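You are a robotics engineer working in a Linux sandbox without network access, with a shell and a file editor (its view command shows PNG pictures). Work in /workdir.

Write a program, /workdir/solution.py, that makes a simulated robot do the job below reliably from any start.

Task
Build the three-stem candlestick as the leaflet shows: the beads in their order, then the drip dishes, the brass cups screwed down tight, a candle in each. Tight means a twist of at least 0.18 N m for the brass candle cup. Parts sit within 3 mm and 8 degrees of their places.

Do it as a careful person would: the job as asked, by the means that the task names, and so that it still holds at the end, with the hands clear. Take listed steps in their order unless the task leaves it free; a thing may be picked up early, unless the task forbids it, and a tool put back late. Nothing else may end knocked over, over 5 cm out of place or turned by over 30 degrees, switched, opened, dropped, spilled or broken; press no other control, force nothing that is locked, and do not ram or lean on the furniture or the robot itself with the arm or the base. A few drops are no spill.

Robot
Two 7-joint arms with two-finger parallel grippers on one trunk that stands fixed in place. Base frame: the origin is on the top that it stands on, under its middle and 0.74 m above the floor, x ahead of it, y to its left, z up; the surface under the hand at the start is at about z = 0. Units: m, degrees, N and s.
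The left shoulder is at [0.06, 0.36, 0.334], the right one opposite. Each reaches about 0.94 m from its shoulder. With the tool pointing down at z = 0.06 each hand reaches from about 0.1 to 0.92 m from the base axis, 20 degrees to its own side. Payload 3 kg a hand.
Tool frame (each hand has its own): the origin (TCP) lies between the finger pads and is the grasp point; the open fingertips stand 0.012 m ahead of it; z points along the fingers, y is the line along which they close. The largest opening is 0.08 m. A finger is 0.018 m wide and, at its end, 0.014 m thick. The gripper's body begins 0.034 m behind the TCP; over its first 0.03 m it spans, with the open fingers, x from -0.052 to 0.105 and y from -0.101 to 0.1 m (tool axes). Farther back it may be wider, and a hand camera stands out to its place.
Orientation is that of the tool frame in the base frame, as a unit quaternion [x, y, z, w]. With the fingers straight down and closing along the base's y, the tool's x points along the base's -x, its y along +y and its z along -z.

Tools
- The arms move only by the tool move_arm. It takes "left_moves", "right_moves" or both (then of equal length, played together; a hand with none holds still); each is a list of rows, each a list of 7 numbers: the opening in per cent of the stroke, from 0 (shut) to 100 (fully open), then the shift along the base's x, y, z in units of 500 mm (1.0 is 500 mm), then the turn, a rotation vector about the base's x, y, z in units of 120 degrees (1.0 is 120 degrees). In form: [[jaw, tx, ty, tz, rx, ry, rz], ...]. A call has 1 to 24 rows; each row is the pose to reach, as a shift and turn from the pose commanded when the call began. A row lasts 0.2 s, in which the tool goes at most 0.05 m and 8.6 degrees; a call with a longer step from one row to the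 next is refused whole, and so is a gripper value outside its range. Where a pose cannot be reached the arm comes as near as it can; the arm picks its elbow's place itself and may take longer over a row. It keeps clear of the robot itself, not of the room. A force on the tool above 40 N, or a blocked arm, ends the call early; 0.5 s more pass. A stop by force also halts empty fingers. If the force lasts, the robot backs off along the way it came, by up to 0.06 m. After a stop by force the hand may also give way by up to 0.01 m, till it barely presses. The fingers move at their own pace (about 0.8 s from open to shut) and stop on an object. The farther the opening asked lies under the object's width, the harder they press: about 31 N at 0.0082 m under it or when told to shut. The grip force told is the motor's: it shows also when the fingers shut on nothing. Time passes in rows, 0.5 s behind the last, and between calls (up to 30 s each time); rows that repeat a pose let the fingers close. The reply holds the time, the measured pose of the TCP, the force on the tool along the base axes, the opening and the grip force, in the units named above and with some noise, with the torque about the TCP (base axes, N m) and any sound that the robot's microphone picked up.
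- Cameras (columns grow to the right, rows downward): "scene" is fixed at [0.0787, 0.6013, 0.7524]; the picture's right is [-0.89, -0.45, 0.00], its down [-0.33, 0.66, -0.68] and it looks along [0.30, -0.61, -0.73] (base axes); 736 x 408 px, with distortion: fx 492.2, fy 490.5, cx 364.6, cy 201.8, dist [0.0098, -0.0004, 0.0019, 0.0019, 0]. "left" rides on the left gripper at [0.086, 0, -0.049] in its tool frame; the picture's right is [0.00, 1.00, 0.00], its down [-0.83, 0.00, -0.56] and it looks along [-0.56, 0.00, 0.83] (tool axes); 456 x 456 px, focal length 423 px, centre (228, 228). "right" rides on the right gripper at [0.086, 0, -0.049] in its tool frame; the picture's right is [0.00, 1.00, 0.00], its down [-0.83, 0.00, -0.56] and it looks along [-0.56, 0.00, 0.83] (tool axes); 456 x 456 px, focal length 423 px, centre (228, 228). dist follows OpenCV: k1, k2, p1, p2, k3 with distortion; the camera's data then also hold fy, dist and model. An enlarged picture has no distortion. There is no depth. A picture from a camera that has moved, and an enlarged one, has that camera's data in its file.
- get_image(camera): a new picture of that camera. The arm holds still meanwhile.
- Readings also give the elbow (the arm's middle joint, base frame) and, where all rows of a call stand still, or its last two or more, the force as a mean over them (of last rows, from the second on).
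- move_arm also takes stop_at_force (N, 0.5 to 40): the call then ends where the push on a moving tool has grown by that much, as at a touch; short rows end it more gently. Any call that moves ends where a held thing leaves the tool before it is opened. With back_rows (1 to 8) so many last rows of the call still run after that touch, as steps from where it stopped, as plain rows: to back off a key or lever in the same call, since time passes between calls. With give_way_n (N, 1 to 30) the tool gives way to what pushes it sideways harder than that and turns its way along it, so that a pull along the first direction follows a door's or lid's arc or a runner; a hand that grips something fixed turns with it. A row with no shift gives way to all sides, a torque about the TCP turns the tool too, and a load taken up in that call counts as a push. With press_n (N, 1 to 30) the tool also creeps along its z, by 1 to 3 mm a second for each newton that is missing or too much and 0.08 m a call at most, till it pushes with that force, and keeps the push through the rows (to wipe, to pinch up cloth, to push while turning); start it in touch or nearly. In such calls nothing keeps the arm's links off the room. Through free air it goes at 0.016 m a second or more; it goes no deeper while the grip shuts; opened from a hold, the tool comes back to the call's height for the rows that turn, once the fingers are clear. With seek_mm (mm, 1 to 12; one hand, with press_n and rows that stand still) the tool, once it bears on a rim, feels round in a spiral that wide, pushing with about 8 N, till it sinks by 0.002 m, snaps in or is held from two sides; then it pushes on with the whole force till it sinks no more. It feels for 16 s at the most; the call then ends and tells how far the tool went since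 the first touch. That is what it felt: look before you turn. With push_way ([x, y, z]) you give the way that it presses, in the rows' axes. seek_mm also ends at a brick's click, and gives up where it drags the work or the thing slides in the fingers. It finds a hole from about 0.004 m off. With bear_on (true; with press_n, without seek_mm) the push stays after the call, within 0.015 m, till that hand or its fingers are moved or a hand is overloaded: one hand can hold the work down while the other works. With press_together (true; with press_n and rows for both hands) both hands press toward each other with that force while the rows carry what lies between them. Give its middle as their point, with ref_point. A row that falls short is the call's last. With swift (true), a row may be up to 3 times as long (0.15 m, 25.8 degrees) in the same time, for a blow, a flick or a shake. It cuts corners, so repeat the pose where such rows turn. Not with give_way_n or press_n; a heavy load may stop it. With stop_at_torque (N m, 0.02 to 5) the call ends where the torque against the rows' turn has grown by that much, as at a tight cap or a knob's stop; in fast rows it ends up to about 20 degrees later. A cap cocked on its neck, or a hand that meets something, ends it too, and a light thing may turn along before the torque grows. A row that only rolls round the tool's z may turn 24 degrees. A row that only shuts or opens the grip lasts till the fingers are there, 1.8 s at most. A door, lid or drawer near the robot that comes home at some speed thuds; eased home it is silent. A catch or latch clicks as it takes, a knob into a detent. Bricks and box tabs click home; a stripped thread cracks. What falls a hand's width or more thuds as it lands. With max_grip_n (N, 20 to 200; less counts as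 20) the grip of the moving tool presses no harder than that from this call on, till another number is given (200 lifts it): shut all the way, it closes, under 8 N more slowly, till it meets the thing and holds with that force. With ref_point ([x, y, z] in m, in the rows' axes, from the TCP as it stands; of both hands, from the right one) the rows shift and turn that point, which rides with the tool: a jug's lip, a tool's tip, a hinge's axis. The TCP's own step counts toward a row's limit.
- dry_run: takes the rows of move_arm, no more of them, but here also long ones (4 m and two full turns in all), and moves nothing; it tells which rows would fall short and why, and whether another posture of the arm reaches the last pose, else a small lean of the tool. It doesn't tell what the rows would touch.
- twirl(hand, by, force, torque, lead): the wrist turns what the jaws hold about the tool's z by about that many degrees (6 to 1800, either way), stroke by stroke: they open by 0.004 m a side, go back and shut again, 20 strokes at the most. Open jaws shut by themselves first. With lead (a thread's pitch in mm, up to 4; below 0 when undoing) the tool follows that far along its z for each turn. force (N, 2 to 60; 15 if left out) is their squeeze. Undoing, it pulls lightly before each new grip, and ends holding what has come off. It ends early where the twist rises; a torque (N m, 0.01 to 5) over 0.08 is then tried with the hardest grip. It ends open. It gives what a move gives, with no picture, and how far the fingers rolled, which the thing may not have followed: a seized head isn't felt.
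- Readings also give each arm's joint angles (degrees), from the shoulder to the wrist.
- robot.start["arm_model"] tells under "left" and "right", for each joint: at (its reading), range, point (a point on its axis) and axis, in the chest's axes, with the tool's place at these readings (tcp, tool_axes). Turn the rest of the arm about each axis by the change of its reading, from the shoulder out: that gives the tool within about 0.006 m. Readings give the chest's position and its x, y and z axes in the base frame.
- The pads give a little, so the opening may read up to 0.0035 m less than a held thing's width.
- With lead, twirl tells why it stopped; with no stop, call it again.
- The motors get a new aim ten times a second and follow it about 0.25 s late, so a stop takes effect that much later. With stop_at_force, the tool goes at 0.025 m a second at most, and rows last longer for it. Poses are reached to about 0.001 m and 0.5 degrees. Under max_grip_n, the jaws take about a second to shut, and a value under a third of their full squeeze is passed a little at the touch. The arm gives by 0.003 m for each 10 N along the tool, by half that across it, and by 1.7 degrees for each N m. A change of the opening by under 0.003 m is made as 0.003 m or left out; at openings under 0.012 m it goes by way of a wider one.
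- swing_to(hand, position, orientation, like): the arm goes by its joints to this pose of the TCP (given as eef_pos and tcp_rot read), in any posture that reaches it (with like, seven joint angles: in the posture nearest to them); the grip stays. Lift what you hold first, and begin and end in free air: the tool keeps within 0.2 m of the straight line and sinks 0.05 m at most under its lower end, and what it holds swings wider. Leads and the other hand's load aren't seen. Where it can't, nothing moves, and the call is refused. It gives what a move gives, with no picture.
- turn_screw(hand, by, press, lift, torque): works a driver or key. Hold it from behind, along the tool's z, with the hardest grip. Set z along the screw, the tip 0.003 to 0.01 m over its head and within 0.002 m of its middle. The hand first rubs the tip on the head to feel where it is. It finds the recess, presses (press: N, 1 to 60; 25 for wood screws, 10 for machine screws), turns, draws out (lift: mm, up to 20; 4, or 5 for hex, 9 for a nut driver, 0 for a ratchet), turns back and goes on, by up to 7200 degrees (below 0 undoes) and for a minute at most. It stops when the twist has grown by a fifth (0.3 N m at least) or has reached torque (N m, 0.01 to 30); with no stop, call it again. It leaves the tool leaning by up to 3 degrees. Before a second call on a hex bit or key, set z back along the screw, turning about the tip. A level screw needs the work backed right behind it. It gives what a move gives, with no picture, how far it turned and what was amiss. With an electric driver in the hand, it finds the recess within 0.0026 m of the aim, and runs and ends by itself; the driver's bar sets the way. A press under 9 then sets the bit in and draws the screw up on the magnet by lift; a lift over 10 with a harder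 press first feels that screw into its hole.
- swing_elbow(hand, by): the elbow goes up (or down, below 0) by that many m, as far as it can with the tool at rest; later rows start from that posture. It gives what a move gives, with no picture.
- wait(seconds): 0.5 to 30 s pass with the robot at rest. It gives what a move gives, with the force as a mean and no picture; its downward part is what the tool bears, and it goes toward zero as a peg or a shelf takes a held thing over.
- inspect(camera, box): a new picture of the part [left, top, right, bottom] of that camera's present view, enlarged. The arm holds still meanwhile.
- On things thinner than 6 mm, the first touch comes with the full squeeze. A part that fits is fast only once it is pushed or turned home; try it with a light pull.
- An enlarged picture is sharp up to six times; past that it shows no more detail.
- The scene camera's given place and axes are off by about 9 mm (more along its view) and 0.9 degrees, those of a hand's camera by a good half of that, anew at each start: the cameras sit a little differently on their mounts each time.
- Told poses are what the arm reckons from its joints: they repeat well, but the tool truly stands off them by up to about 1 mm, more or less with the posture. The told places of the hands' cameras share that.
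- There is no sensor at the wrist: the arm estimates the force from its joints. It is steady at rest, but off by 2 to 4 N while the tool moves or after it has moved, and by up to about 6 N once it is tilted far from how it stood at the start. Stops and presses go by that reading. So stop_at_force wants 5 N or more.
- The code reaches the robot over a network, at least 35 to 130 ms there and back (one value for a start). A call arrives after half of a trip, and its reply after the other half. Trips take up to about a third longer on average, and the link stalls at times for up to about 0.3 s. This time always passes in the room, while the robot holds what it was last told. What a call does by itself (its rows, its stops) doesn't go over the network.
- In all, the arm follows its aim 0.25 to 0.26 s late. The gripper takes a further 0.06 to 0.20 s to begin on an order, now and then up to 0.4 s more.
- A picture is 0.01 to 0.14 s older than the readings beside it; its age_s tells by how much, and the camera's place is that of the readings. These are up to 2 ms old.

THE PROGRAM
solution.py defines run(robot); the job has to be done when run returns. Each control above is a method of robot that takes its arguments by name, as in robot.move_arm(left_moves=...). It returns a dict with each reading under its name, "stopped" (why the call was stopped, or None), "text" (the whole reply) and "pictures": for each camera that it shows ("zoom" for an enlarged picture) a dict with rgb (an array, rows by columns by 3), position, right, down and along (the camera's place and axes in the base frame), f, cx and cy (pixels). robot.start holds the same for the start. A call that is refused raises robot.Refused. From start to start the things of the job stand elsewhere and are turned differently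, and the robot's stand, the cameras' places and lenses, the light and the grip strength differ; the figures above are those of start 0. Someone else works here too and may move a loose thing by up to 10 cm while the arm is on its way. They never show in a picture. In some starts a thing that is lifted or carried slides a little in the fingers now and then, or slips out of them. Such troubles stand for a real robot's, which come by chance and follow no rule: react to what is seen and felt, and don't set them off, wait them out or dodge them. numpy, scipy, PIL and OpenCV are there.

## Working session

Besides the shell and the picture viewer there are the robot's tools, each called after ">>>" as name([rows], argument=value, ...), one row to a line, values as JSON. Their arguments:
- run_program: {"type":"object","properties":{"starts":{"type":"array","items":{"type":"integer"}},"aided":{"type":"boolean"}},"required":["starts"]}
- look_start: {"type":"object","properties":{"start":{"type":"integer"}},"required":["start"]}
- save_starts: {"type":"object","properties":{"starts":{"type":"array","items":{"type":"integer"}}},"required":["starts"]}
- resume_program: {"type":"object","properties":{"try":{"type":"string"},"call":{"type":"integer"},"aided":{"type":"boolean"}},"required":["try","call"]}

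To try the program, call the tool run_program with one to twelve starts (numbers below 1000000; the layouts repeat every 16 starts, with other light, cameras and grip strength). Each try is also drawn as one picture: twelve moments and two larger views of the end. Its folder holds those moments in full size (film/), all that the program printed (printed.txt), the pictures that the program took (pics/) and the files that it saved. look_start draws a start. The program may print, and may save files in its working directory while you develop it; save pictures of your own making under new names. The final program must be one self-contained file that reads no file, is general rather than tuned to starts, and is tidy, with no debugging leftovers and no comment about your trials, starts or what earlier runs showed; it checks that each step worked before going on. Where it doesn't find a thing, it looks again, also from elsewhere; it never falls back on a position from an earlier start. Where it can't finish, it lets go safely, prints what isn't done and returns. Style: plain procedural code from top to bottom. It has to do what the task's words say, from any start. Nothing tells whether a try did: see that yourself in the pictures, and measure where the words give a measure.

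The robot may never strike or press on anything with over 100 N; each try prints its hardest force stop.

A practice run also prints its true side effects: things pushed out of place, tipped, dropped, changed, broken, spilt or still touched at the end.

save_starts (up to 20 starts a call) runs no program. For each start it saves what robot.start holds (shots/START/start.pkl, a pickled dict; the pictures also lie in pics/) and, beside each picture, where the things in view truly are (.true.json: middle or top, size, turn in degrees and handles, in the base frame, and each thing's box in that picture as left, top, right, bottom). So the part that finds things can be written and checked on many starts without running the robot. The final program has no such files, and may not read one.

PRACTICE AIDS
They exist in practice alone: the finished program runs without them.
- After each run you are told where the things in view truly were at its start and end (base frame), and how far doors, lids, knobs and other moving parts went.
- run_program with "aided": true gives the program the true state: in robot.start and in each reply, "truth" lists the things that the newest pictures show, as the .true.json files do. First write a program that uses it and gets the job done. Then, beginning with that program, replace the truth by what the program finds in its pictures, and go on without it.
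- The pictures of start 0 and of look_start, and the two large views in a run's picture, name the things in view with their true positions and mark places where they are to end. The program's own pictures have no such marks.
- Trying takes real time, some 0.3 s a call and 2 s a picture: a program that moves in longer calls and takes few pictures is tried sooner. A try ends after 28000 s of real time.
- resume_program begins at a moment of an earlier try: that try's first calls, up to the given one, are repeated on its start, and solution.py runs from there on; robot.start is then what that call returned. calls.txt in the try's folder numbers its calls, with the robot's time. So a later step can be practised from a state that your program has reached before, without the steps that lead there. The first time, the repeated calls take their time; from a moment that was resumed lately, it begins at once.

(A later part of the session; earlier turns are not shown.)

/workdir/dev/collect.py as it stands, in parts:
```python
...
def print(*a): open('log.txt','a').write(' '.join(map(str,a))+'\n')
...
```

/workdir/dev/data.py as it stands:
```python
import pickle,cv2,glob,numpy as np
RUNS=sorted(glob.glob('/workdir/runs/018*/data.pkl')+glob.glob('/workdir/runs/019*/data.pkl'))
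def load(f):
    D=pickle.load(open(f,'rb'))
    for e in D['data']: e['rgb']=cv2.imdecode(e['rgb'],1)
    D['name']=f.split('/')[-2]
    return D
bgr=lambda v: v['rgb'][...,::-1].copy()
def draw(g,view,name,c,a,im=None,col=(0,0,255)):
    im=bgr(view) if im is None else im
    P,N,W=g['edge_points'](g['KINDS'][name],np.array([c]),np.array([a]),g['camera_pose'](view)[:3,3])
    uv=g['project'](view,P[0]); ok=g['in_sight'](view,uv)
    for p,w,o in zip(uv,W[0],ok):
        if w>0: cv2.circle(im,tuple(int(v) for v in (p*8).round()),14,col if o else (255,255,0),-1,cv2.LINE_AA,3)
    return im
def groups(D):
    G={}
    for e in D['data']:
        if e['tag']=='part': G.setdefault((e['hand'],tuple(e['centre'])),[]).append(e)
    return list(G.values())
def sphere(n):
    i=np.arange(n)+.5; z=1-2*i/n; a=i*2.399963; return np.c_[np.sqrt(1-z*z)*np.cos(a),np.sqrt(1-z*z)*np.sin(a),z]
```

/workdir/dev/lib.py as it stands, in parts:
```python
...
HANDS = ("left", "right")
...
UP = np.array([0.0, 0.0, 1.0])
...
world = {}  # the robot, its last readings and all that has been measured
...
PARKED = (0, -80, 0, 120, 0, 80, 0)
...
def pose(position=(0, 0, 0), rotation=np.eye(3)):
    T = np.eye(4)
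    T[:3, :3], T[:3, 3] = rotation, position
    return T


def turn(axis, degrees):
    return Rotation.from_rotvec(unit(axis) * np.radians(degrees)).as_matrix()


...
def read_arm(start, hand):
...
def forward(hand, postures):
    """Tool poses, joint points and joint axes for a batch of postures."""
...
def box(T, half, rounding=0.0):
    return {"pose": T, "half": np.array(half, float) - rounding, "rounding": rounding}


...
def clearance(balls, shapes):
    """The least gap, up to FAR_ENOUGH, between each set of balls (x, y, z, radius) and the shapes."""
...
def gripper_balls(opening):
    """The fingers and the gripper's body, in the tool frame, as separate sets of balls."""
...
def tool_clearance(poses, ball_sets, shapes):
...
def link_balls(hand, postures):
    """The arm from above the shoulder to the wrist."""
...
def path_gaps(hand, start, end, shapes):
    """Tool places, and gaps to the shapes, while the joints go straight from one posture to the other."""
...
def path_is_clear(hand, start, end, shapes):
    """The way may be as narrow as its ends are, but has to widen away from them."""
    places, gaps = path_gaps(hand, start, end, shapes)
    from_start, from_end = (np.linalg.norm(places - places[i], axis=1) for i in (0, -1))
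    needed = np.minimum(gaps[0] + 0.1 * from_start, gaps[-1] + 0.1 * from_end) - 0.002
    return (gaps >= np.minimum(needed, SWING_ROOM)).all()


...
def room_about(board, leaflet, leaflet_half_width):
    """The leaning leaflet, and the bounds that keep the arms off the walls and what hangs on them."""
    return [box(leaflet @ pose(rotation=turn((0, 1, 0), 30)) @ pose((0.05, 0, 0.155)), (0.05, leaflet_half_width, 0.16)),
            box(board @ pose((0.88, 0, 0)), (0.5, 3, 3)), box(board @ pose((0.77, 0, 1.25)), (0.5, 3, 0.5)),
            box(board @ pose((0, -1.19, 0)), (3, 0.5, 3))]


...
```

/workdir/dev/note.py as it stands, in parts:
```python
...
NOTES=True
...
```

```bash
cd /workdir && cat src/k_act.py src/l_job.py dev/note.py dev/build.sh; ls runs | tail -30
```

```text
# ------------------------------------------------------------------ handling

def checked(stopped, doing):
    if stopped:
        raise Setback(f"stopped while {doing}: {stopped}")


def go_near(hand, options, offset):
    """Travel to the offset pose of the best option that can be got to; return that option's pose."""
    for _, T, q in options[:8]:
        near, reached = inverse(hand, offset(T)[None], [q])
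        if reached[0] and travel(hand, near[0]):
            checked(slide(hand, offset(T)), "closing in")
            if np.linalg.norm((tool_pose(hand) - offset(T))[:3, 3]) < 0.004:
                return T
    raise Setback(f"the {hand} arm found no way")


def last_look(hand, part):
    """See that the part is still there, and where exactly; return how far it is from where it was expected."""
    view = close_up(steady_picture(hand), part["centre"], 0.06 if part["kind"] == "candle" else 0.045)
    if view:
        guesses = around(part["centre"], 0.012, 0.006)
        centre, axis, score = fit(part["kind"], [view], guesses, part["axis"], (0.02, 0.02, 1e-4, 0.1), (5, 2.5, 1.2, 0.8))
        note("last look", part["kind"], centre - part["centre"], angle_between(axis, part["axis"]), score)
        truth_of(part["kind"], centre)
        if score > 0.08 and np.linalg.norm(centre - part["centre"]) < 0.012 and angle_between(axis, part["axis"]) < 15:
            return centre - part["centre"]
    part.update(sure=False, tried=[])
    raise Setback(f"the {part['kind']} part is not where it was")


def pick_up(hand, part, grip, options):
    name = part["kind"]
    set_jaws(hand, open_width(name))
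    T = go_near(hand, options, lambda T: backed(T, APPROACH))
    T = shifted(T, last_look(hand, part))
    part.update(sure=False, tried=[])
    checked(slide(hand, backed(T, APPROACH - 0.005)), "lining up")
    checked(slide(hand, T, 0.003, stop_at_force=8), "reaching for a part")
    set_jaws(hand, 0, max_grip_n=HANDLING_GRIP)
    note("grip", grip_width(hand), (np.linalg.inv(T) @ tool_pose(hand)[:, 3])[:3])
    if abs(grip_width(hand) + 0.001 - 2 * KINDS[name]["radius"]) > 0.004:
        set_jaws(hand, open_width(name))
        raise Setback(f"the fingers did not close on the {name} part as they should")
    world["held"] = {"hand": hand, "part": part, "grip": grip}
    regard_grip(picture(hand))
    checked(slide(hand, (raised if name == "candle" else backed)(T, APPROACH), 0.01), "lifting a part")


def regard_grip(view):
    """Measure how the held part sits in the fingers now; return how far its foot has moved across its axis."""
    held = world["held"]
    name, was = held["part"]["kind"], view["tool"] @ held["grip"]
    if grip_width(held["hand"]) < KINDS[name]["radius"]:
        raise Setback(f"the {name} part has left the fingers")
    shifts = np.array([(x, 0, z) for x in (-0.006, 0, 0.006) for z in (-0.004, 0, 0.005, 0.01)]) @ view["tool"][:3, :3].T
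    turning = 0.3 if name in ("cup", "candle", "dish") else 0.03
    centre, axis, score = fit(name, [view], was[:3, 3] + shifts, was[:3, 2], (0.01, 0.01, 0.01, turning), (4, 2, 1), -1)
    hinge = view["tool"][:3, 1]
    tipped = np.degrees(np.arcsin(np.cross(was[:3, 2], axis) @ hinge))
    now = pose(centre - hinge * (hinge @ (centre - was[:3, 3])), turn(hinge, tipped) @ was[:3, :3])
    note("in hand", name, (np.linalg.inv(view["tool"]) @ now - held["grip"])[:3, 3], tipped, score)
    truth_in_hand(view)
    return now, tipped, score


def let_go(hand):
    part = world["held"]["part"]
    place = tool_pose(hand) @ world["held"]["grip"]
    set_jaws(hand, open_width(part["kind"]))
    part.update(centre=place[:3, 3], axis=place[:3, 2], sure=False, tried=[])
    world["held"] = None
    checked(slide(hand, backed(tool_pose(hand), APPROACH), 0.012), "drawing back")


def set_down(hand, options):
    T = go_near(hand, options, lambda T: backed(T, APPROACH))
    regard_grip(steady_picture(hand))
    checked(slide(hand, backed(T, 0.015), 0.004, stop_at_force=8), "lowering a part")
    stopped = slide(hand, raised(T, -0.001), 0.0015, stop_at_force=5)
    note("set down", stopped, tool_pose(hand)[:3, 3] - T[:3, 3])
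    let_go(hand)


def line_up(hand, stem):
    """Look at the stem and at the held part; return the tool's pose with the part's foot on the stem's top."""
    held = world["held"]
    wide = steady_picture(hand)
    regard_grip(wide)
    seen = sight_crown(wide, stem, 0.012)
    if not seen:
        raise Setback("the stem is not where it was")
    top = seen[0] + (KINDS["cup"]["height"] / 2 if crown(stem)[0] == "cup" else 0) * UP
    now = tool_pose(hand) @ held["grip"]
    upright = pose(top + KINDS[held["part"]["kind"]]["height"] / 2 * UP, upright_to(now[:3, 2]).T @ now[:3, :3])
    return upright @ np.linalg.inv(held["grip"])


def put_on(hand, stem, options):
    """Bring the held part over the stem and down on it as far as it has to go."""
    name, grip = world["held"]["part"]["kind"], world["held"]["grip"]
    touching = crown(stem)[1] + (KINDS["cup"]["height"] / 2 if name == "candle" else 0) + KINDS[name]["height"] / 2
    way_down = touching - release_height(name, stem, grip)
    go_near(hand, options, lambda T: raised(T, way_down + HOVER_GAP))
    for _ in range(2):
        T = line_up(hand, stem)
        checked(slide(hand, raised(T, 0.006), 0.01), "nearing the stem")
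        stopped = slide(hand, raised(T, -(way_down + 0.006 * (name == "candle"))), 0.0025, stop_at_force=7)
        sunk = T[2, 3] - tool_pose(hand)[2, 3]
        note("put on", name, sunk, way_down, stopped, world["readings"][hand + "_wrist_force"])
        truth_near(name)
        if sunk > (0.002 if name == "cup" else 0.009):
            return
        checked(slide(hand, raised(T, HOVER_GAP), 0.01), "lifting a part")
    raise Setback(f"the {name} part did not go onto its stem")


def roll(hand, degrees, step, **options):
    T = tool_pose(hand)
    turns = np.linspace(0, degrees, int(np.ceil(abs(degrees) / step)) + 1)[1:]
    return move(hand, np.array([T @ pose(rotation=turn(UP, by)) for by in turns]), **options)


def screw_down(hand):
    """Run the cup down until it bears on the dish and the twist has risen to TIGHT."""
    for _ in range(4):
        stopped = call("twirl", hand=hand, by=1500, force=15, torque=TIGHT, lead=PITCH / MM)["stopped"]
        world["opening"][hand] = open_width("cup")
        note("twirl", tool_pose(hand)[:3, 3], world["readings"]["text"][world["readings"]["text"].find("fingers rolled"):])
        truth_near("cup"); truth_near("base")
        if stopped:
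            break
    if "rose to the torque asked" not in (stopped or ""):
        raise Setback(f"the cup did not get tight: {stopped}")


def rise_on_stem(hand, name, stem):
    """How far above its seat a part of that kind stands upright on the stem; None if it doesn't."""
    place, views = seat(name, stem), []
    guesses = np.concatenate([around(place + rise * UP, 0.004, 0.004) for rise in (0, 0.006, 0.012)])
    for count in range(5):
        wide = look_at(hand, place, 0.21, unlike(views)) if count else steady_picture(hand)
        view = wide and close_up(wide, place, 0.06 if name == "candle" else 0.045)
        views += [view] if view else []
        if view and len(views) > 1:
            centre, axis, score = fit(name, views[-2:], guesses, UP, (0.008, 0.008, 0.02, 0.1), (4, 2, 1.2, 0.8))
            note("seated", name, centre - place, angle_between(axis, UP), score)
            truth_of(name, centre)
            if score > 0.15 and np.linalg.norm((centre - place)[:2]) < 0.008 and angle_between(axis, UP) < 7:
                return centre[2] - place[2]
    return None


def mount(hand, stem, options):
    part = world["held"]["part"]
    put_on(hand, stem, options)
    if part["kind"] == "cup":
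        checked(roll(hand, FIRST_TURN, 16, press_n=3), "starting the thread")
        note("first turn", tool_pose(hand)[:3, 3])
        screw_down(hand)
    let_go(hand)
    rise = rise_on_stem(hand, part["kind"], stem)
    if rise is None or abs(rise) > 0.003:
        note("NOT SEATED?", rise)
    forget(part)
    world["stacks"][stem].append(part["kind"])
    if part["kind"] == "cup":
        locate_stand(hand)


# ------------------------------------------------------------------- the job

def get_bearings():
    """Find the stand, calibrate both cameras on it, and survey the table."""
    world["room"] = room_about(pose((0.3, 0, 0)), pose((0.46, 0, 0)), 0.6) + [box(pose((0.4, 0, 0)), (0.25, 0.6, 0.14))]
    take_turn("left")
    locate_stand("left")
    views = survey("left")
    measure_room(views)
    calibrate("left")
    measure_room(views)
    note_parts(views)
    take_turn("right")
    calibrate("right")
    study_new_parts()


def look_again(widely):
    hand = world["working hand"]
    take_turn(hand)
    locate_stand(hand)
    note_parts(survey(hand, widely))
    study_new_parts()


def make_safe():
    """After a setback: lift the hand clear, and put down what it still holds."""
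    hand, held = world["working hand"], world["held"]
    if held and grip_width(hand) < KINDS[held["part"]["kind"]]["radius"]:
        world["held"] = held = None
    if held:
        slide(hand, shifted(tool_pose(hand), APPROACH * UP), 0.01)
        places = free_places(held["part"], HANDS)
        set_down(hand, stand_ups(hand, held["part"], held["grip"], places) or set_downs(hand, held["part"], held["grip"], 0, places))
    elif tool_pose(hand)[2, 3] < 0.2:
        slide(hand, backed(tool_pose(hand), 0.04), 0.01)
    set_jaws(hand, FULL_OPENING)


def advance(name, stem):
    """Bring a part of that kind one move nearer to its stem."""
    study_new_parts()
    choices = []
    for part in sorted(world["parts"], key=lambda part: (-round(part["axis"][2], 1), np.linalg.norm(part["centre"] - on_stem(stem, 0)))):
        plan = part["kind"] == name and plan_for(part, stem)
        if plan:
            note("plan", name, part["centre"], part["axis"], plan["hand"], slant_of(plan["grip"]), plan["cost"], plan.get("stem"))
            choices.append((plan["cost"] + 5 * (not part["sure"]), part, plan))
            if choices[-1][0] < 4:
                break
    if not choices:
        raise Setback(f"no {name} part is to be found within reach")
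    _, part, plan = min(choices, key=lambda choice: choice[0])
    take_turn(plan["hand"])
    pick_up(plan["hand"], part, plan["grip"], plan["picks"])
    if "stem" in plan:
        mount(plan["hand"], stem, plan["goals"])
    else:
        set_down(plan["hand"], plan["goals"])


def run(robot):
    world.update({"robot": robot, "readings": robot.start, "held": None, "stand": None, "parts": [], "stacks": [[], [], []],
                  "floors": [box(pose((0, 0, -0.5)), (3, 3, 0.5))], "rack": [],
                  "arms": {hand: read_arm(robot.start, hand) for hand in HANDS}, "working hand": "left",
                  "opening": dict.fromkeys(HANDS, FULL_OPENING), "mount error": dict.fromkeys(HANDS, np.eye(4))})
    get_bearings()
    for name, stem in JOB:
        level, setbacks = len(world["stacks"][stem]), 0
        for _ in range(10):
            try:
                advance(name, stem)
            except Setback as setback:
                print(f"{name} on stem {stem}: {setback}")
                setbacks += 1
                if setbacks > 3:
                    return
                make_safe()
                look_again(setbacks > 1)
            if len(world["stacks"][stem]) > level:
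                break
        else:
            return
    take_turn(world["working hand"])
    travel(world["working hand"], np.radians(READY))

def note(*a):
    if NOTES: print(f"   [{world['readings']['t']:.0f}]",*[np.round(v*(1000 if np.size(v)>1 and np.abs(v).max()<.03 else 1),1 if np.size(v)>1 and np.abs(v).max()<.03 else 4).tolist() if isinstance(v,(np.ndarray,float,np.floating)) else v for v in a],flush=True)
NOTES=True
NAMES=dict(green='green',blue='blue',purple='purple',yellow='yellow',orange='orange d',dish='dish',cup='cup',candle='red candle',base='base')
def nearest_truth(k,p):
    C=[o for o in world['readings'].get('truth',[]) if NAMES[k] in o['name'] and 'rack' not in o['name']]
    return min(C,key=lambda o:np.linalg.norm(o['centre']-p)) if C else None
def truth_in_hand(view):
    h=world['held']; T=tool_pose(h['hand']); o=nearest_truth(h['part']['kind'],T[:3,3])
    if o: note('     truth in hand',(np.linalg.inv(T)@np.r_[o['centre'],1])[:3]-h['grip'][:3,3],'tilt',o['tilt'],'expected',angle_between((T@h['grip'])[:3,2],UP))
    import pickle
    pickle.dump(dict(view={**view,'rgb':cv2.imencode('.png',view['rgb'])[1]},held=h,truth=o,mount=world['mount error'],t=world['readings']['t'],ref='ref' not in h),open('inhand.pkl','ab')); h['ref']=1
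def truth_near(k):
    o=nearest_truth(k,tool_pose(world['working hand'])[:3,3])
    if o: note('     truth',o['centre'],o['yaw'],o['tilt'])
def truth_of(k,c):
    o=nearest_truth(k,c)
    if o: note('     off truth',c-np.array(o['centre']),'true tilt',o['tilt'])
#!/bin/bash
# usage: build.sh out extra-files...
cd /workdir; out=$1; shift; cat src/[a-y]_*.py "$@" > $out
011_start13
011_start15
012_start2
013_start2
014_start2
015_start2
016_start2
017_start2
018_start13
019_start18
019_start21
019_start23
019_start24
019_start26
019_start27
019_start30
020_start1
021_start1
022_start1
023_start1
024_start1
025_start0
025_start1
026_start0
027_start0
028_start0
029_start1
030_start1
031_start1
032_start1
```

```bash
cd /workdir && ls runs/025_start1 | head; ls runs/025_start1/pics | wc -l; sed -n 680,695p runs/025_start1/calls.txt | cut -c1-400; cat dev/t9.py | head -80; cat dev/stub.py dev/fake.py | head -120
```

```text
calls.txt
film
film.png
inhand.pkl
pics
printed.txt
solution.py
714
680 920.7 s move_arm
681 924.0 s swing_to
682 925.1 s wait
683 925.1 s get_image
684 925.2 s inspect
685 928.4 s swing_to
686 929.4 s wait
687 929.5 s get_image
688 929.5 s inspect
689 931.6 s move_arm
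690 935.8 s swing_to
691 939.6 s swing_to
692 940.9 s swing_to
693 941.6 s move_arm
694 942.7 s wait
695 942.8 s get_image
# offline planning test on studied parts
from data import *
import time,sys
exec(open('dev/lib.py').read()); NOTES=False
np.set_printoptions(precision=2,suppress=True,linewidth=200)
cal=pickle.load(open('dev/cal.pkl','rb')); F=pickle.load(open('dev/fits.pkl','rb'))
S=pickle.load(open('shots/0/start.pkl','rb'))
world.update({'readings':dict(S),'arms':{h:read_arm(S,h) for h in HANDS},'working hand':'left','floors':[box(pose((0,0,-.5)),(3,3,.5))],'rack':[]})
for h in HANDS: world['readings'][h+'_joint angles']=PARKED
for f in RUNS:
    D=load(f); b=D['base']; world['mount error']=cal[D['name']]; world['stand']=pose(b); world['stacks']=[[],[],[]]
    measure_room([e for e in D['data'] if e['tag']=='survey' and e['hand']=='left'])
    P=world['parts']=[dict(kind=o['kind'],centre=o['c'],axis=o['a'] if o['tilt'] else UP,sure=True) for o in F if o['run']==D['name']]
    for p in P:
        if p['kind']=='cup' and p['centre'][0]<.05: p.update(centre=np.array([.044,.248,.014]),axis=np.array([0,1.,0]),sure=False)
    for p in P: settle(p)
    world['rack']=[cylinder(p['centre']*(1,1,0),UP,RACK_REACH,RACK_TOP) for p in P if p['kind']=='candle']
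    print(D['name'],b); line=''
    for name,stem in JOB:
        C=sorted([p for p in world['parts'] if p['kind']==name],key=lambda p:np.linalg.norm(p['centre']-on_stem(stem,0)))
        if C:
            p=C[0]
            for k in range(4):
                t=time.time(); pl=plan_for(p,stem); t=time.time()-t
                if pl is None: print('   NO PLAN',name,p['centre'],p['axis']); break
                world['working hand']=pl['hand']
                if 'stem' in pl: line+=f" {name[:3]}:{pl['hand'][0]}{round(slant_of(pl['grip'])) or ''}/{pl['cost']:.1f}"; break
                g=pl['goals'][0][1]@pl['grip']
                print('  ',name,p['centre'],p['axis'],pl['hand'],round(slant_of(pl['grip'])),round(pl['cost'],1),'pick',round(pl['picks'][0][0],1),'->',g[:3,3],g[:3,2],round(t,1),'s')
                p.update(centre=g[:3,3],axis=g[:3,2],sure=True)
                if g[2,2]>.9: p.update(axis=UP,centre=g[:3,3]*(1,1,0)+UP*(floor_at(g[:3,3])+KINDS[name]['height']/2))
            forget(p)
        world['stacks'][stem].append(name)
    print('  ',line)
def kind_of(n):
    for k in ('cup','dish','green','blue','purple','yellow','orange d'):
        if k in n: return k.split()[0]
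    return 'candle' if n=='red candle' else None
def stand_shapes():
    b=world['base']
    return [box(pose(b+(0,0,.027)),(.045,.13,.015))]+[capsule(b+(0,y,0),b+(0,y,z-.004),.006) for y,z in((-.09,.122),(0,.14),(.09,.122))]
def setup(robot,things=None):
    s=robot.start
    world.update(robot=robot,readings=s,arms={h:read_arm(s,h) for h in HANDS},opening={h:.08 for h in HANDS},held=None)
    T=things or s['truth']
    world['parts']=[dict(kind=kind_of(o['name']),centre=np.array(o['centre']),axis=UP.copy(),tilt=o['tilt']) for o in T if kind_of(o['name'])]
    c=np.mean([p['centre'] for p in world['parts'] if p['kind']=='candle'],0)
    b=world['base']=np.array([c[0]+.105,c[1]+.225,0])
    world['room']=[box(pose((0,0,-.5)),(3,3,.5)),box(pose(b+(-.03,0,0)),(.15,.32,.012)),box(pose(b+(.86,0,0)),(.5,3,3)),box(pose(b+(.74,0,1.25)),(.5,3,.5)),box(pose(b+(0,-1.19,0)),(3,.5,3)),
       box(pose(b+(.135,0,0),turn((0,1,0),30))@pose((.05,0,.155)),(.05,.24,.155)),box(pose(b+(-.105,-.225,.02)),(.02,.075,.008))]
import pickle,json
class Fake:
    class Refused(Exception): pass
    def __init__(s,i):
        s.start=pickle.load(open(f'/workdir/shots/{i}/start.pkl','rb'))
        s.start['truth']=json.load(open(f'/workdir/shots/{i}/pics/000_scene.true.json'))['things']
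```

```bash
cd /workdir && grep -v "candidate\|crown\|off truth" runs/025_start1/printed.txt | cut -c1-220 | head -230
```

```text
   [29] outline 0.25060001015663147
   [29] outline 0.22840000689029694
   [62] outline 0.22380000352859497
   [62] outline 0.2296999990940094
   [114] study right blue [0.4853, 0.054, 0.028] [0.0, 0.0, 1.0] 0.6621 False
   [119] study right blue [0.4854, 0.054, 0.028] [0.0, 0.0, 1.0] 0.5848 True
   [123] study right dish [0.2221, 0.0667, 0.02] [0.0, 0.0, 1.0] 0.9733 False
   [128] study right dish [0.2221, 0.067, 0.02] [0.0, 0.0, 1.0] 0.9103 True
   [133] study right cup [0.1709, 0.1296, 0.014] [-0.378, -0.9249, 0.0404] 0.2282 False
   [137] end -0.7426 0.8564000129699707 0.010900000110268593
   [137] study right cup [0.1712, 0.1297, 0.0134] [-0.3844, -0.9232, 0.0] 0.4313 True
   [142] study right purple [0.3926, 0.1317, 0.028] [0.0, 0.0, 1.0] 0.8596 False
   [146] study right purple [0.3924, 0.1318, 0.028] [0.0, 0.0, 1.0] 0.8825 True
   [150] study right cup [0.2811, 0.1951, 0.0254] [-0.7588, -0.6513, 0.0] 0.3924 False
   [155] end 0.5601 0.10249999910593033 0.3418000042438507
   [155] study right cup [0.2813, 0.195, 0.0254] [0.7687, 0.6396, 0.0] 0.5914 True
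   [158] end 0.4127 0.04560000076889992 0.1500999927520752
   [158] study right cup [0.2303, 0.2018, 0.0254] [0.9996, -0.0267, 0.0] 0.7794 False
   [162] end 0.4103 0.04919999837875366 0.18729999661445618
   [162] end 0.721 0.09849999845027924 0.2754000127315521
   [162] study right cup [0.2303, 0.2019, 0.0254] [0.9996, -0.0295, 0.0] 0.6751 True
   [165] study right orange [0.3758, 0.2196, 0.023] [0.0, 0.0, 1.0] 0.8291 False
   [170] study right orange [0.3754, 0.22, 0.023] [0.0, 0.0, 1.0] 0.7445 True
   [174] study right green [0.4383, 0.246, 0.029] [0.0, 0.0, 1.0] 0.8707 False
   [179] study right green [0.4383, 0.2458, 0.029] [0.0, 0.0, 1.0] 0.7199 True
   [197] study left yellow [0.3526, -0.3554, 0.027] [0.0, 0.0, 1.0] 0.9291 False
   [203] study left yellow [0.3525, -0.3553, 0.027] [0.0, 0.0, 1.0] 0.9265 True
   [206] study left candle [0.2797, -0.3249, 0.053] [0.0, 0.0, 1.0] 0.4922 False
   [212] study left candle [0.2805, -0.3255, 0.053] [0.0, 0.0, 1.0] 0.4772 True
   [215] study left candle [0.2805, -0.2754, 0.053] [0.0, 0.0, 1.0] 0.3913 False
   [220] study left candle [0.2805, -0.2753, 0.053] [0.0, 0.0, 1.0] 0.4451 True
   [222] study left green [0.3765, -0.2434, 0.029] [0.0, 0.0, 1.0] 0.7673 False
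   [228] study left green [0.3763, -0.2432, 0.029] [0.0, 0.0, 1.0] 0.7861 True
   [231] study left candle [0.2804, -0.2254, 0.053] [0.0, 0.0, 1.0] 0.393 False
   [236] study left candle [0.2804, -0.2256, 0.053] [0.0, 0.0, 1.0] 0.441 True
   [239] study left dish [0.2169, -0.1574, 0.02] [0.0, 0.0, 1.0] 0.768 False
   [244] study left dish [0.2173, -0.1575, 0.02] [0.0, 0.0, 1.0] 0.7957 True
   [248] study left dish [0.5325, -0.1435, 0.0251] [0.9212, -0.0185, 0.3887] 0.1458 False
   [254] study left dish [0.5307, -0.1413, 0.0288] [0.9184, -0.0142, 0.3955] 0.0331 False
   [256] study left blue [0.4832, -0.0943, 0.028] [0.0, 0.0, 1.0] 0.6114 False
   [262] study left blue [0.4835, -0.0941, 0.028] [0.0, 0.0, 1.0] 0.6249 True
   [266] study left dish [0.2677, -0.049, 0.0251] [0.0565, -0.0256, 0.9981] 0.7093 False
   [272] study left dish [0.2705, -0.0501, 0.02] [0.0, 0.0, 1.0] 0.9813 True
   [272] plan green [0.3763, -0.2432, 0.029] [0.0, 0.0, 1.0] left 0.0 0.0694 0
   [278] last look green [0.1, 0.1, -0.0] 0.5712 0.7736
   [283] grip 0.0349 [0.0, 0.2, -0.2]
   [283] in hand green [1.6, 0.0, -2.6] -0.0571 0.3123
   [283]      truth in hand [-0.2, -0.6, 0.2] tilt 0 expected 0.2562
green on stem 0: stopped while lifting a part: stopped in row 4 (left hand): the held thing left the tool; the commanded pose is now the measured one
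   [320] study left green [0.3764, -0.2436, 0.029] [0.0, 0.0, 1.0] 0.8307 False
   [325] study left green [0.3767, -0.2435, 0.029] [0.0, 0.0, 1.0] 0.7708 True
   [325] plan green [0.3767, -0.2435, 0.029] [0.0, 0.0, 1.0] left 0.0 0.0694 0
   [332] last look green [-0.2, 0.0, -0.0] 0.6283 0.7787
   [338] grip 0.0349 [0.4, -0.3, 0.8]
   [338] in hand green [0.2, 0.0, -2.0] -0.0075 0.3198
   [338]      truth in hand [-0.5, -0.4, -0.8] tilt 0 expected 0.3624
   [344] in hand green [-0.1, -0.0, -1.6] -0.0935 0.3955
   [344]      truth in hand [-0.3, -0.2, -1.1] tilt 0 expected 0.4132
   [351] put on green 0.0505 0.0505 None [1.5, -0.1, 1.8]
   [351]      truth [0.385, -0.141, 0.089] 27.0 1
   [359] seated green [-0.3, -1.3, -0.3] 0.9245 0.8185
   [359] plan green [0.4383, 0.2458, 0.029] [0.0, 0.0, 1.0] left 0.0 0.1092 2
   [367] last look green [0.1, -0.1, -0.0] 0.7385 0.831
   [373] grip 0.0356 [0.5, -0.1, 0.1]
   [373] in hand green [1.6, -0.0, -2.6] -0.0752 0.3616
   [373]      truth in hand [-0.8, -0.3, -0.1] tilt 0 expected 0.162
   [379] in hand green [1.3, 0.0, -2.4] -0.0296 0.3574
   [379]      truth in hand [-1.1, -0.5, 0.2] tilt 0 expected 0.3436
   [386] put on green 0.0504 0.0505 None [1.0, 0.1, 1.6]
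   [386]      truth [0.384, 0.04, 0.089] 26.0 0
   [395] seated green [-0.8, -0.9, -0.2] 0.6852 0.7543
   [395] plan purple [0.3924, 0.1318, 0.028] [0.0, 0.0, 1.0] left 0.0 0.0905 1
   [402] last look purple [-0.3, 0.0, 0.0] 0.3355 0.7992
   [408] grip 0.0436 [0.3, -0.8, -0.4]
   [408] in hand purple [1.1, 0.0, -0.5] -0.1854 0.4124
   [408]      truth in hand [-0.3, 0.5, 0.4] tilt 0 expected 0.1621
   [414] in hand purple [-0.2, 0.0, 0.2] -0.1154 0.4095
   [414]      truth in hand [-0.3, -0.4, 0.7] tilt 0 expected 0.1146
   [420] put on purple 0.0501 0.0495 None [0.6, -0.5, 0.9]
   [420]      truth [0.385, -0.05, 0.106] -115.0 1
   [428] seated purple [-0.0, -1.0, 0.4] 0.3508 0.674
   [428] plan blue [0.4835, -0.0941, 0.028] [0.0, 0.0, 1.0] left 0.0 0.9794 0
   [436] last look blue [0.3, 0.3, -0.0] 0.3234 0.5219
   [442] grip 0.0403 [0.7, 0.0, 0.2]
   [442] in hand blue [0.8, 0.0, -1.8] 0.0167 0.2737
   [442]      truth in hand [0.1, -0.2, -0.2] tilt 0 expected 0.3624
   [450] in hand blue [0.8, 0.0, -1.0] 0.0182 0.3252
   [450]      truth in hand [0.7, -0.1, -0.1] tilt 1 expected 0.1146
   [456] put on blue 0.046 0.046 None [1.0, 0.0, 0.5]
   [456]      truth [0.385, -0.14, 0.092] 138.0 1
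   [465] seated blue [-0.0, -0.3, 0.4] 0.8895 0.6106
   [465] plan blue [0.4854, 0.054, 0.028] [0.0, 0.0, 1.0] left 0.0 0.0859 2
   [471] last look blue [0.4, 0.0, -0.0] 1.0109 0.4645
   [476] grip 0.0407 [0.3, 0.4, 0.4]
   [476] in hand blue [1.5, 0.0, -2.1] 0.0069 0.3663
   [476]      truth in hand [1.0, 0.0, -0.4] tilt 0 expected 0.2562
   [484] in hand blue [1.5, 0.0, -1.9] 0.0187 0.3539
   [484]      truth in hand [0.4, 0.3, -0.2] tilt 0 expected 0.1146
   [491] put on blue 0.0457 0.046 None [0.8, 0.8, 1.3]
   [491]      truth [0.386, 0.04, 0.093] 160.0 0
   [499] seated blue [0.6, -0.8, 0.2] 0.2367 0.6669
   [499] plan yellow [0.3525, -0.3553, 0.027] [0.0, 0.0, 1.0] left 0.0 0.0989 1
   [507] last look yellow [-0.8, 0.1, 0.0] 1.1197 0.9142
   [513] grip 0.0295 [0.1, 0.7, -0.4]
   [513] in hand yellow [0.9, -0.0, -0.1] 0.1213 0.6291
   [513]      truth in hand [-0.6, -0.1, 0.4] tilt 0 expected 0.4724
   [519] in hand yellow [0.9, 0.0, -0.5] 0.0147 0.6162
   [519]      truth in hand [0.4, -0.1, 0.9] tilt 1 expected 0.3437
   [525] put on yellow 0.0484 0.0485 None [1.0, 0.2, 0.8]
   [525]      truth [0.385, -0.051, 0.106] 161.0 0
   [534] seated yellow [-0.1, -1.0, 0.6] 0.1074 0.9674
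   [534] plan orange [0.3754, 0.22, 0.023] [0.0, 0.0, 1.0] left 0.0 0.2929 1
   [542] last look orange [0.6, 0.0, 0.0] 1.5663 0.7388
   [548] grip 0.049 [0.4, -0.6, 0.3]
   [548] in hand orange [0.2, 0.0, -1.2] 0.0693 0.573
   [548]      truth in hand [-1.4, 0.4, -0.3] tilt 0 expected 0.3439
   [555] in hand orange [-0.7, 0.0, -0.7] 0.033 0.5855
   [555]      truth in hand [-0.7, -0.0, -0.2] tilt 1 expected 0.1145
   [560] put on orange 0.0213 0.036 stopped in row 13 (left hand): the force on the tool changed by as much as was asked; the commanded pose now lies on the row's line, as far along as the tool got [1.1, 0.9, 3.2]
   [560]      truth [0.385, -0.051, 0.13] -80.0 0
   [569] seated orange [-0.2, -0.8, 0.4] 0.6385 0.6159
   [569] plan dish [0.2705, -0.0501, 0.02] [0.0, 0.0, 1.0] left 0.0 0.0631 0
   [574] last look dish [0.1, -0.0, 0.0] 0.2016 1.0251
   [579] grip 0.0529 [-0.9, 0.8, 0.2]
   [579] in hand dish [0.6, 0.0, -0.3] -0.005 0.9413
   [579]      truth in hand [1.1, 0.5, -0.2] tilt 0 expected 0.2562
   [587] in hand dish [0.6, 0.0, 0.1] -0.132 0.8604
   [587]      truth in hand [0.9, -0.6, 0.2] tilt 0 expected 0.0
   [591] put on dish 0.0141 0.014 None [1.2, -0.3, 2.8]
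   [591]      truth [0.386, -0.14, 0.116] 180.0 0
   [599] seated dish [0.8, 0.2, 0.2] 0.3252 0.9769
   [599] plan dish [0.2221, 0.067, 0.02] [0.0, 0.0, 1.0] left 0.0 0.3928 2
   [609] last look dish [-0.1, -0.5, -0.0] 0.4025 0.9124
   [614] grip 0.0529 [-0.1, -0.0, 0.4]
   [614] in hand dish [-1.0, 0.0, -0.1] -0.4149 0.7312
   [614]      truth in hand [-0.1, -0.4, -0.4] tilt 0 expected 0.1146
   [620] in hand dish [-0.5, 0.0, -0.2] -0.3185 0.7596
   [620]      truth in hand [-0.5, 0.1, -0.8] tilt 0 expected 0.2293
   [624] put on dish 0.0132 0.014 None [1.3, 0.4, 0.9]
   [624]      truth [0.385, 0.039, 0.117] -114.0 0
   [632] seated dish [-0.1, -1.4, 0.4] 0.3486 0.9507
   [632] plan dish [0.2173, -0.1575, 0.02] [0.0, 0.0, 1.0] left 0.0 0.4601 1
   [640] last look dish [-0.7, 0.0, -0.0] 0.1663 0.863
   [645] grip 0.0533 [0.2, -0.1, 0.6]
   [645] in hand dish [-0.3, 0.0, -0.3] -0.0455 0.6417
   [645]      truth in hand [0.1, -0.3, -0.6] tilt 0 expected 0.0
   [651] in hand dish [-0.1, -0.0, -0.6] -0.3065 0.6808
   [651]      truth in hand [0.1, -0.1, -0.9] tilt 0 expected 0.1621
   [655] put on dish 0.0139 0.014 None [1.8, 0.3, 1.2]
   [655]      truth [0.386, -0.05, 0.135] -178.0 0
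   [663] seated dish [0.7, -1.0, 0.3] 0.1916 0.7951
   [663] plan cup [0.1712, 0.1297, 0.0134] [-0.3844, -0.9232, 0.0] left 64.0 1.8381 None
   [676] last look cup [0.1, 1.1, 0.0] 1.515 0.6911
   [681] grip 0.0277 [-0.2, -0.2, 0.4]
   [681] in hand cup [1.3, -0.0, -1.5] 0.4042 1.023
   [681]      truth in hand [0.7, 0.2, -1.3] tilt 90 expected 89.9986
   [696] in hand cup [1.4, -0.0, -2.2] -1.6638 1.1298
   [696]      truth in hand [1.1, 0.2, -1.2] tilt 4 expected 4.0665
   [701] set down None [-0.4, -0.6, -1.3]
   [716] end 0.8592 0.04580000042915344 0.6934000253677368
   [716] study right cup [0.4127, 0.2319, 0.029] [0.0, 0.0, 1.0] 0.5865 False
   [722] end 0.8292 0.04600000008940697 0.5479999780654907
   [722] end 0.8286 0.05640000104904175 0.5848000049591064
   [722] study right cup [0.4126, 0.2311, 0.029] [0.0, 0.0, 1.0] 0.6605 True
   [722] plan cup [0.4126, 0.2311, 0.029] [0.0, 0.0, 1.0] right 0.0 2.0998 0
   [730] last look cup [-0.2, 0.1, 0.0] 0.3657 0.6935
   [735] grip 0.0277 [0.2, 0.1, 0.3]
   [735] in hand cup [-0.6, -0.0, -0.2] 0.7744 0.4818
   [735]      truth in hand [0.1, 0.2, -0.3] tilt 0 expected 0.3242
   [742] in hand cup [-0.1, 0.0, -0.2] 0.736 0.4852
   [742]      truth in hand [-0.7, 0.7, -0.6] tilt 0 expected 0.2291
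   [746] put on cup 0.0036 0.008 stopped in row 6 (right hand): the force on the tool changed by as much as was asked; the commanded pose now lies on the row's line, as far along as the tool got [-0.6, -2.7, 2.3]
   [746]      truth [0.385, -0.14, 0.136] 131.0 0
   [748] first turn [0.3852, -0.14, 0.1455]
   [808] twirl [0.3852, -0.14, 0.1421] fingers rolled: 970.0
strokes: 6
   [808]      truth [0.385, -0.14, 0.132] 81.0 0
   [842] twirl [0.3857, -0.1401, 0.1404] fingers rolled: 312.0
strokes: 4
stopped: the twist at the wrist rose to the torque asked for
   [842]      truth [0.385, -0.14, 0.131] 111.0 0
   [851] seated cup [0.1, -0.2, -0.4] 0.4492 0.5178
   [854] plan cup [0.2813, 0.195, 0.0254] [0.7687, 0.6396, 0.0] right -42.0 1.833 None
   [862] last look cup [0.9, -1.9, -0.0] 0.4323 0.3979
   [867] grip 0.0274 [0.5, 0.2, 0.7]
   [867] in hand cup [-1.7, 0.0, 1.1] 5.347 0.3587
   [867]      truth in hand [0.1, -0.1, -0.9] tilt 90 expected 90.1993
cup on stem 2: the right arm was stopped on its way: stopped (right hand): the held thing left the tool; the commanded pose is now the measured one
   [903] end -0.4606 0.46219998598098755 0.02449999935925007
   [903] study right cup [0.3979, 0.1379, 0.0254] [0.9613, 0.2756, -0.0] 0.7109 False
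   [911] end -0.4618 0.43639999628067017 0.03280000016093254
   [911] end 0.5618 0.08389999717473984 0.3262999951839447
   [911] study right cup [0.3977, 0.1377, 0.0254] [0.9649, 0.2626, 0.0] 0.741 True
   [925] study left dish [0.5536, -0.2492, 0.0263] [-0.4258, -0.87, 0.2487] 0.2196 False
   [929] study left dish [0.5534, -0.2465, 0.0268] [-0.3709, -0.9174, 0.144] 0.0549 False
   [929] plan cup [0.3977, 0.1377, 0.0254] [0.9649, 0.2626, 0.0] left 58.0 0.9651 None
   [943] last look cup [-0.7, -0.6, 0.0] 2.7835 0.7328
   [948] grip 0.0277 [-0.5, 0.5, 0.2]
   [948] in hand cup [1.1, 0.0, -1.1] 0.3545 1.0295
   [948]      truth in hand [0.2, -0.4, -0.7] tilt 90 expected 90.2901
   [957] in hand cup [0.8, -0.0, -1.0] 0.5782 1.0674
   [957]      truth in hand [0.1, 0.1, -0.9] tilt 2 expected 1.9736
   [962] set down None [0.6, 0.8, -0.4]
   [978] end 0.8517 0.06210000067949295 0.6834999918937683
   [978] study right cup [0.4529, 0.2311, 0.029] [0.0, 0.0, 1.0] 0.6045 False
   [983] end 0.8322 0.061900001019239426 0.6590999960899353
   [983] end 0.8281 0.07180000096559525 0.45339998602867126
   [983] study right cup [0.4529, 0.2306, 0.029] [0.0, 0.0, 1.0] 0.6391 True
   [983] plan cup [0.4529, 0.2306, 0.029] [0.0, 0.0, 1.0] right 0.0 2.0217 2
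   [991] last look cup [-0.4, 0.8, 0.0] 0.3168 0.694
   [996] grip 0.0277 [-0.1, -0.1, -0.4]
   [996] in hand cup [0.1, -0.0, 0.8] 0.9273 0.5072
   [996]      truth in hand [0.6, 0.5, 0.4] tilt 0 expected 0.1621
   [1002] in hand cup [0.3, 0.0, 0.9] 1.0523 0.5075
   [1002]      truth in hand [0.2, -0.3, 0.5] tilt 0 expected 0.1146
   [1006] put on cup 0.0026 0.008 stopped in row 6 (right hand): the force on the tool changed by as much as was asked; the commanded pose now lies on the row's line, as far along as the tool got [-0.3, -1.7, -0.6]
   [1006]      truth [0.386, 0.04, 0.136] 38.0 0
   [1008] first turn [0.3865, 0.0397, 0.1464]
   [1068] twirl [0.3854, 0.0399, 0.1422] fingers rolled: 950.0
strokes: 6
   [1068]      truth [0.385, 0.04, 0.132] 7.0 0
   [1102] twirl [0.3856, 0.0398, 0.141] fingers rolled: 312.0
strokes: 4
stopped: the twist at the wrist rose to the torque asked for
   [1102]      truth [0.385, 0.04, 0.131] 19.0 0
   [1110] seated cup [-0.5, 0.9, -0.5] 0.7011 0.5607
   [1114] plan cup [0.2303, 0.2019, 0.0254] [0.9996, -0.0295, 0.0] right -42.0 0.8601 None
   [1122] last look cup [-0.4, 3.1, -0.0] 1.6556 0.3693
   [1127] grip 0.0277 [-0.4, 0.1, 0.9]
   [1127] in hand cup [-1.8, -0.0, 1.6] -1.1832 0.4288
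```

```bash
cd /workdir && dev/build.sh dev/lib.py dev/note.py && cat > dev/t14.py <<'E'
import pickle,numpy as np
exec(open('dev/lib.py').read()); NOTES=False
np.set_printoptions(precision=3,suppress=True,linewidth=200)
S=pickle.load(open('shots/1/start.pkl','rb'))
world.update({'readings':dict(S),'arms':{h:read_arm(S,h) for h in HANDS},'working hand':'left','floors':[box(pose((0,0,-.5)),(3,3,.5))],'rack':[],'held':None,'parts':[],'stand':None})
world['readings']['right_joint angles']=PARKED
board=pose((.355,-.05,0)); leaf=pose((.55,-.044,0),turn(UP,-2))
world['room']=room_about(board,leaf,.214)
q1=np.radians([65.2,65.4,-27.1,45.7,25.4,73.4,105.2]); q2=np.radians([40.1,35.7,-8.2,91.0,17.9,66.4,-21.9])
for g in (0.08,0.04):
  world['readings']['left_grip_width']=g
  P,G=path_gaps('left',q1,q2,world['room'])
  print(np.c_[P,G][::4]); print(G[-1], path_is_clear('left',q1,q2,world['room']))
T=forward('left',q2)[0]
for b in gripper_balls(.04): print(tool_clearance(T,[b],world['room']))
print(clearance(link_balls('left',q2[None]),world['room']))
E
python3 dev/t14.py; cat shots/1/pics/000_scene.true.json | python3 -c "
import json,sys
for o in json.load(sys.stdin)['things']: print(o['name'],o['centre'],o.get('size'),o['yaw'],o.get('tilt'))"
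```

```text
[[ 0.538 -0.276  0.152  0.03 ]
 [ 0.549 -0.262  0.153  0.03 ]
 [ 0.559 -0.247  0.154  0.02 ]
 [ 0.568 -0.233  0.155  0.01 ]
 [ 0.576 -0.219  0.155  0.004]
 [ 0.582 -0.205  0.156 -0.   ]
 [ 0.588 -0.191  0.156 -0.005]
 [ 0.593 -0.177  0.157 -0.006]
 [ 0.597 -0.164  0.157 -0.005]
 [ 0.6   -0.151  0.158 -0.006]
 [ 0.602 -0.138  0.158 -0.008]
 [ 0.603 -0.125  0.158 -0.008]
 [ 0.604 -0.112  0.159 -0.008]
 [ 0.604 -0.1    0.159 -0.009]
 [ 0.603 -0.088  0.16  -0.01 ]
 [ 0.601 -0.077  0.16  -0.007]
 [ 0.599 -0.065  0.161 -0.013]
 [ 0.596 -0.054  0.162 -0.018]
 [ 0.593 -0.043  0.162 -0.023]
 [ 0.589 -0.033  0.163 -0.026]]
-0.02692236422961763 True
[[ 0.538 -0.276  0.152  0.03 ]
 [ 0.549 -0.262  0.153  0.03 ]
 [ 0.559 -0.247  0.154  0.022]
 [ 0.568 -0.233  0.155  0.012]
 [ 0.576 -0.219  0.155  0.004]
 [ 0.582 -0.205  0.156 -0.   ]
 [ 0.588 -0.191  0.156 -0.005]
 [ 0.593 -0.177  0.157 -0.006]
 [ 0.597 -0.164  0.157 -0.005]
 [ 0.6   -0.151  0.158 -0.006]
 [ 0.602 -0.138  0.158 -0.008]
 [ 0.603 -0.125  0.158 -0.008]
 [ 0.604 -0.112  0.159 -0.008]
 [ 0.604 -0.1    0.159 -0.009]
 [ 0.603 -0.088  0.16  -0.01 ]
 [ 0.601 -0.077  0.16  -0.007]
 [ 0.599 -0.065  0.161 -0.013]
 [ 0.596 -0.054  0.162 -0.018]
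 [ 0.593 -0.043  0.162 -0.023]
 [ 0.589 -0.033  0.163 -0.026]]
-0.02692236422961763 True
[0.017]
[-0.027]
[0.01]
[-0.017]
[0.03]
green barrel bead [0.438, 0.246, 0.029] [0.036, 0.036, 0.034] 26.0 0
blue round bead [0.483, -0.094, 0.028] [0.042, 0.042, 0.032] -102.0 0
drip dish [0.222, 0.067, 0.02] [0.054, 0.054, 0.016] -174.0 0
purple spindle bead [0.392, 0.132, 0.028] [0.044, 0.044, 0.032] -95.0 0
yellow drum bead [0.352, -0.355, 0.027] [0.03, 0.03, 0.03] 81.0 0
orange disc bead [0.375, 0.22, 0.023] [0.05, 0.05, 0.022] -90.0 0
drip dish [0.27, -0.05, 0.02] [0.054, 0.054, 0.016] -90.0 0
green barrel bead [0.376, -0.243, 0.029] [0.036, 0.036, 0.034] 7.0 0
blue round bead [0.485, 0.054, 0.028] [0.042, 0.042, 0.032] -79.0 0
drip dish [0.217, -0.157, 0.02] [0.054, 0.054, 0.016] 162.0 0
red candle [0.28, -0.225, 0.053] [0.02, 0.02, 0.082] -90.0 0
red candle [0.28, -0.275, 0.053] [0.02, 0.02, 0.082] -90.0 0
red candle [0.28, -0.325, 0.053] [0.02, 0.02, 0.082] -90.0 0
brass candle cup [0.171, 0.13, 0.014] [0.028, 0.028, 0.034] 68.0 90
brass candle cup [0.281, 0.195, 0.026] [0.028, 0.028, 0.034] -138.0 90
brass candle cup [0.23, 0.202, 0.026] [0.028, 0.028, 0.034] 178.0 90
```

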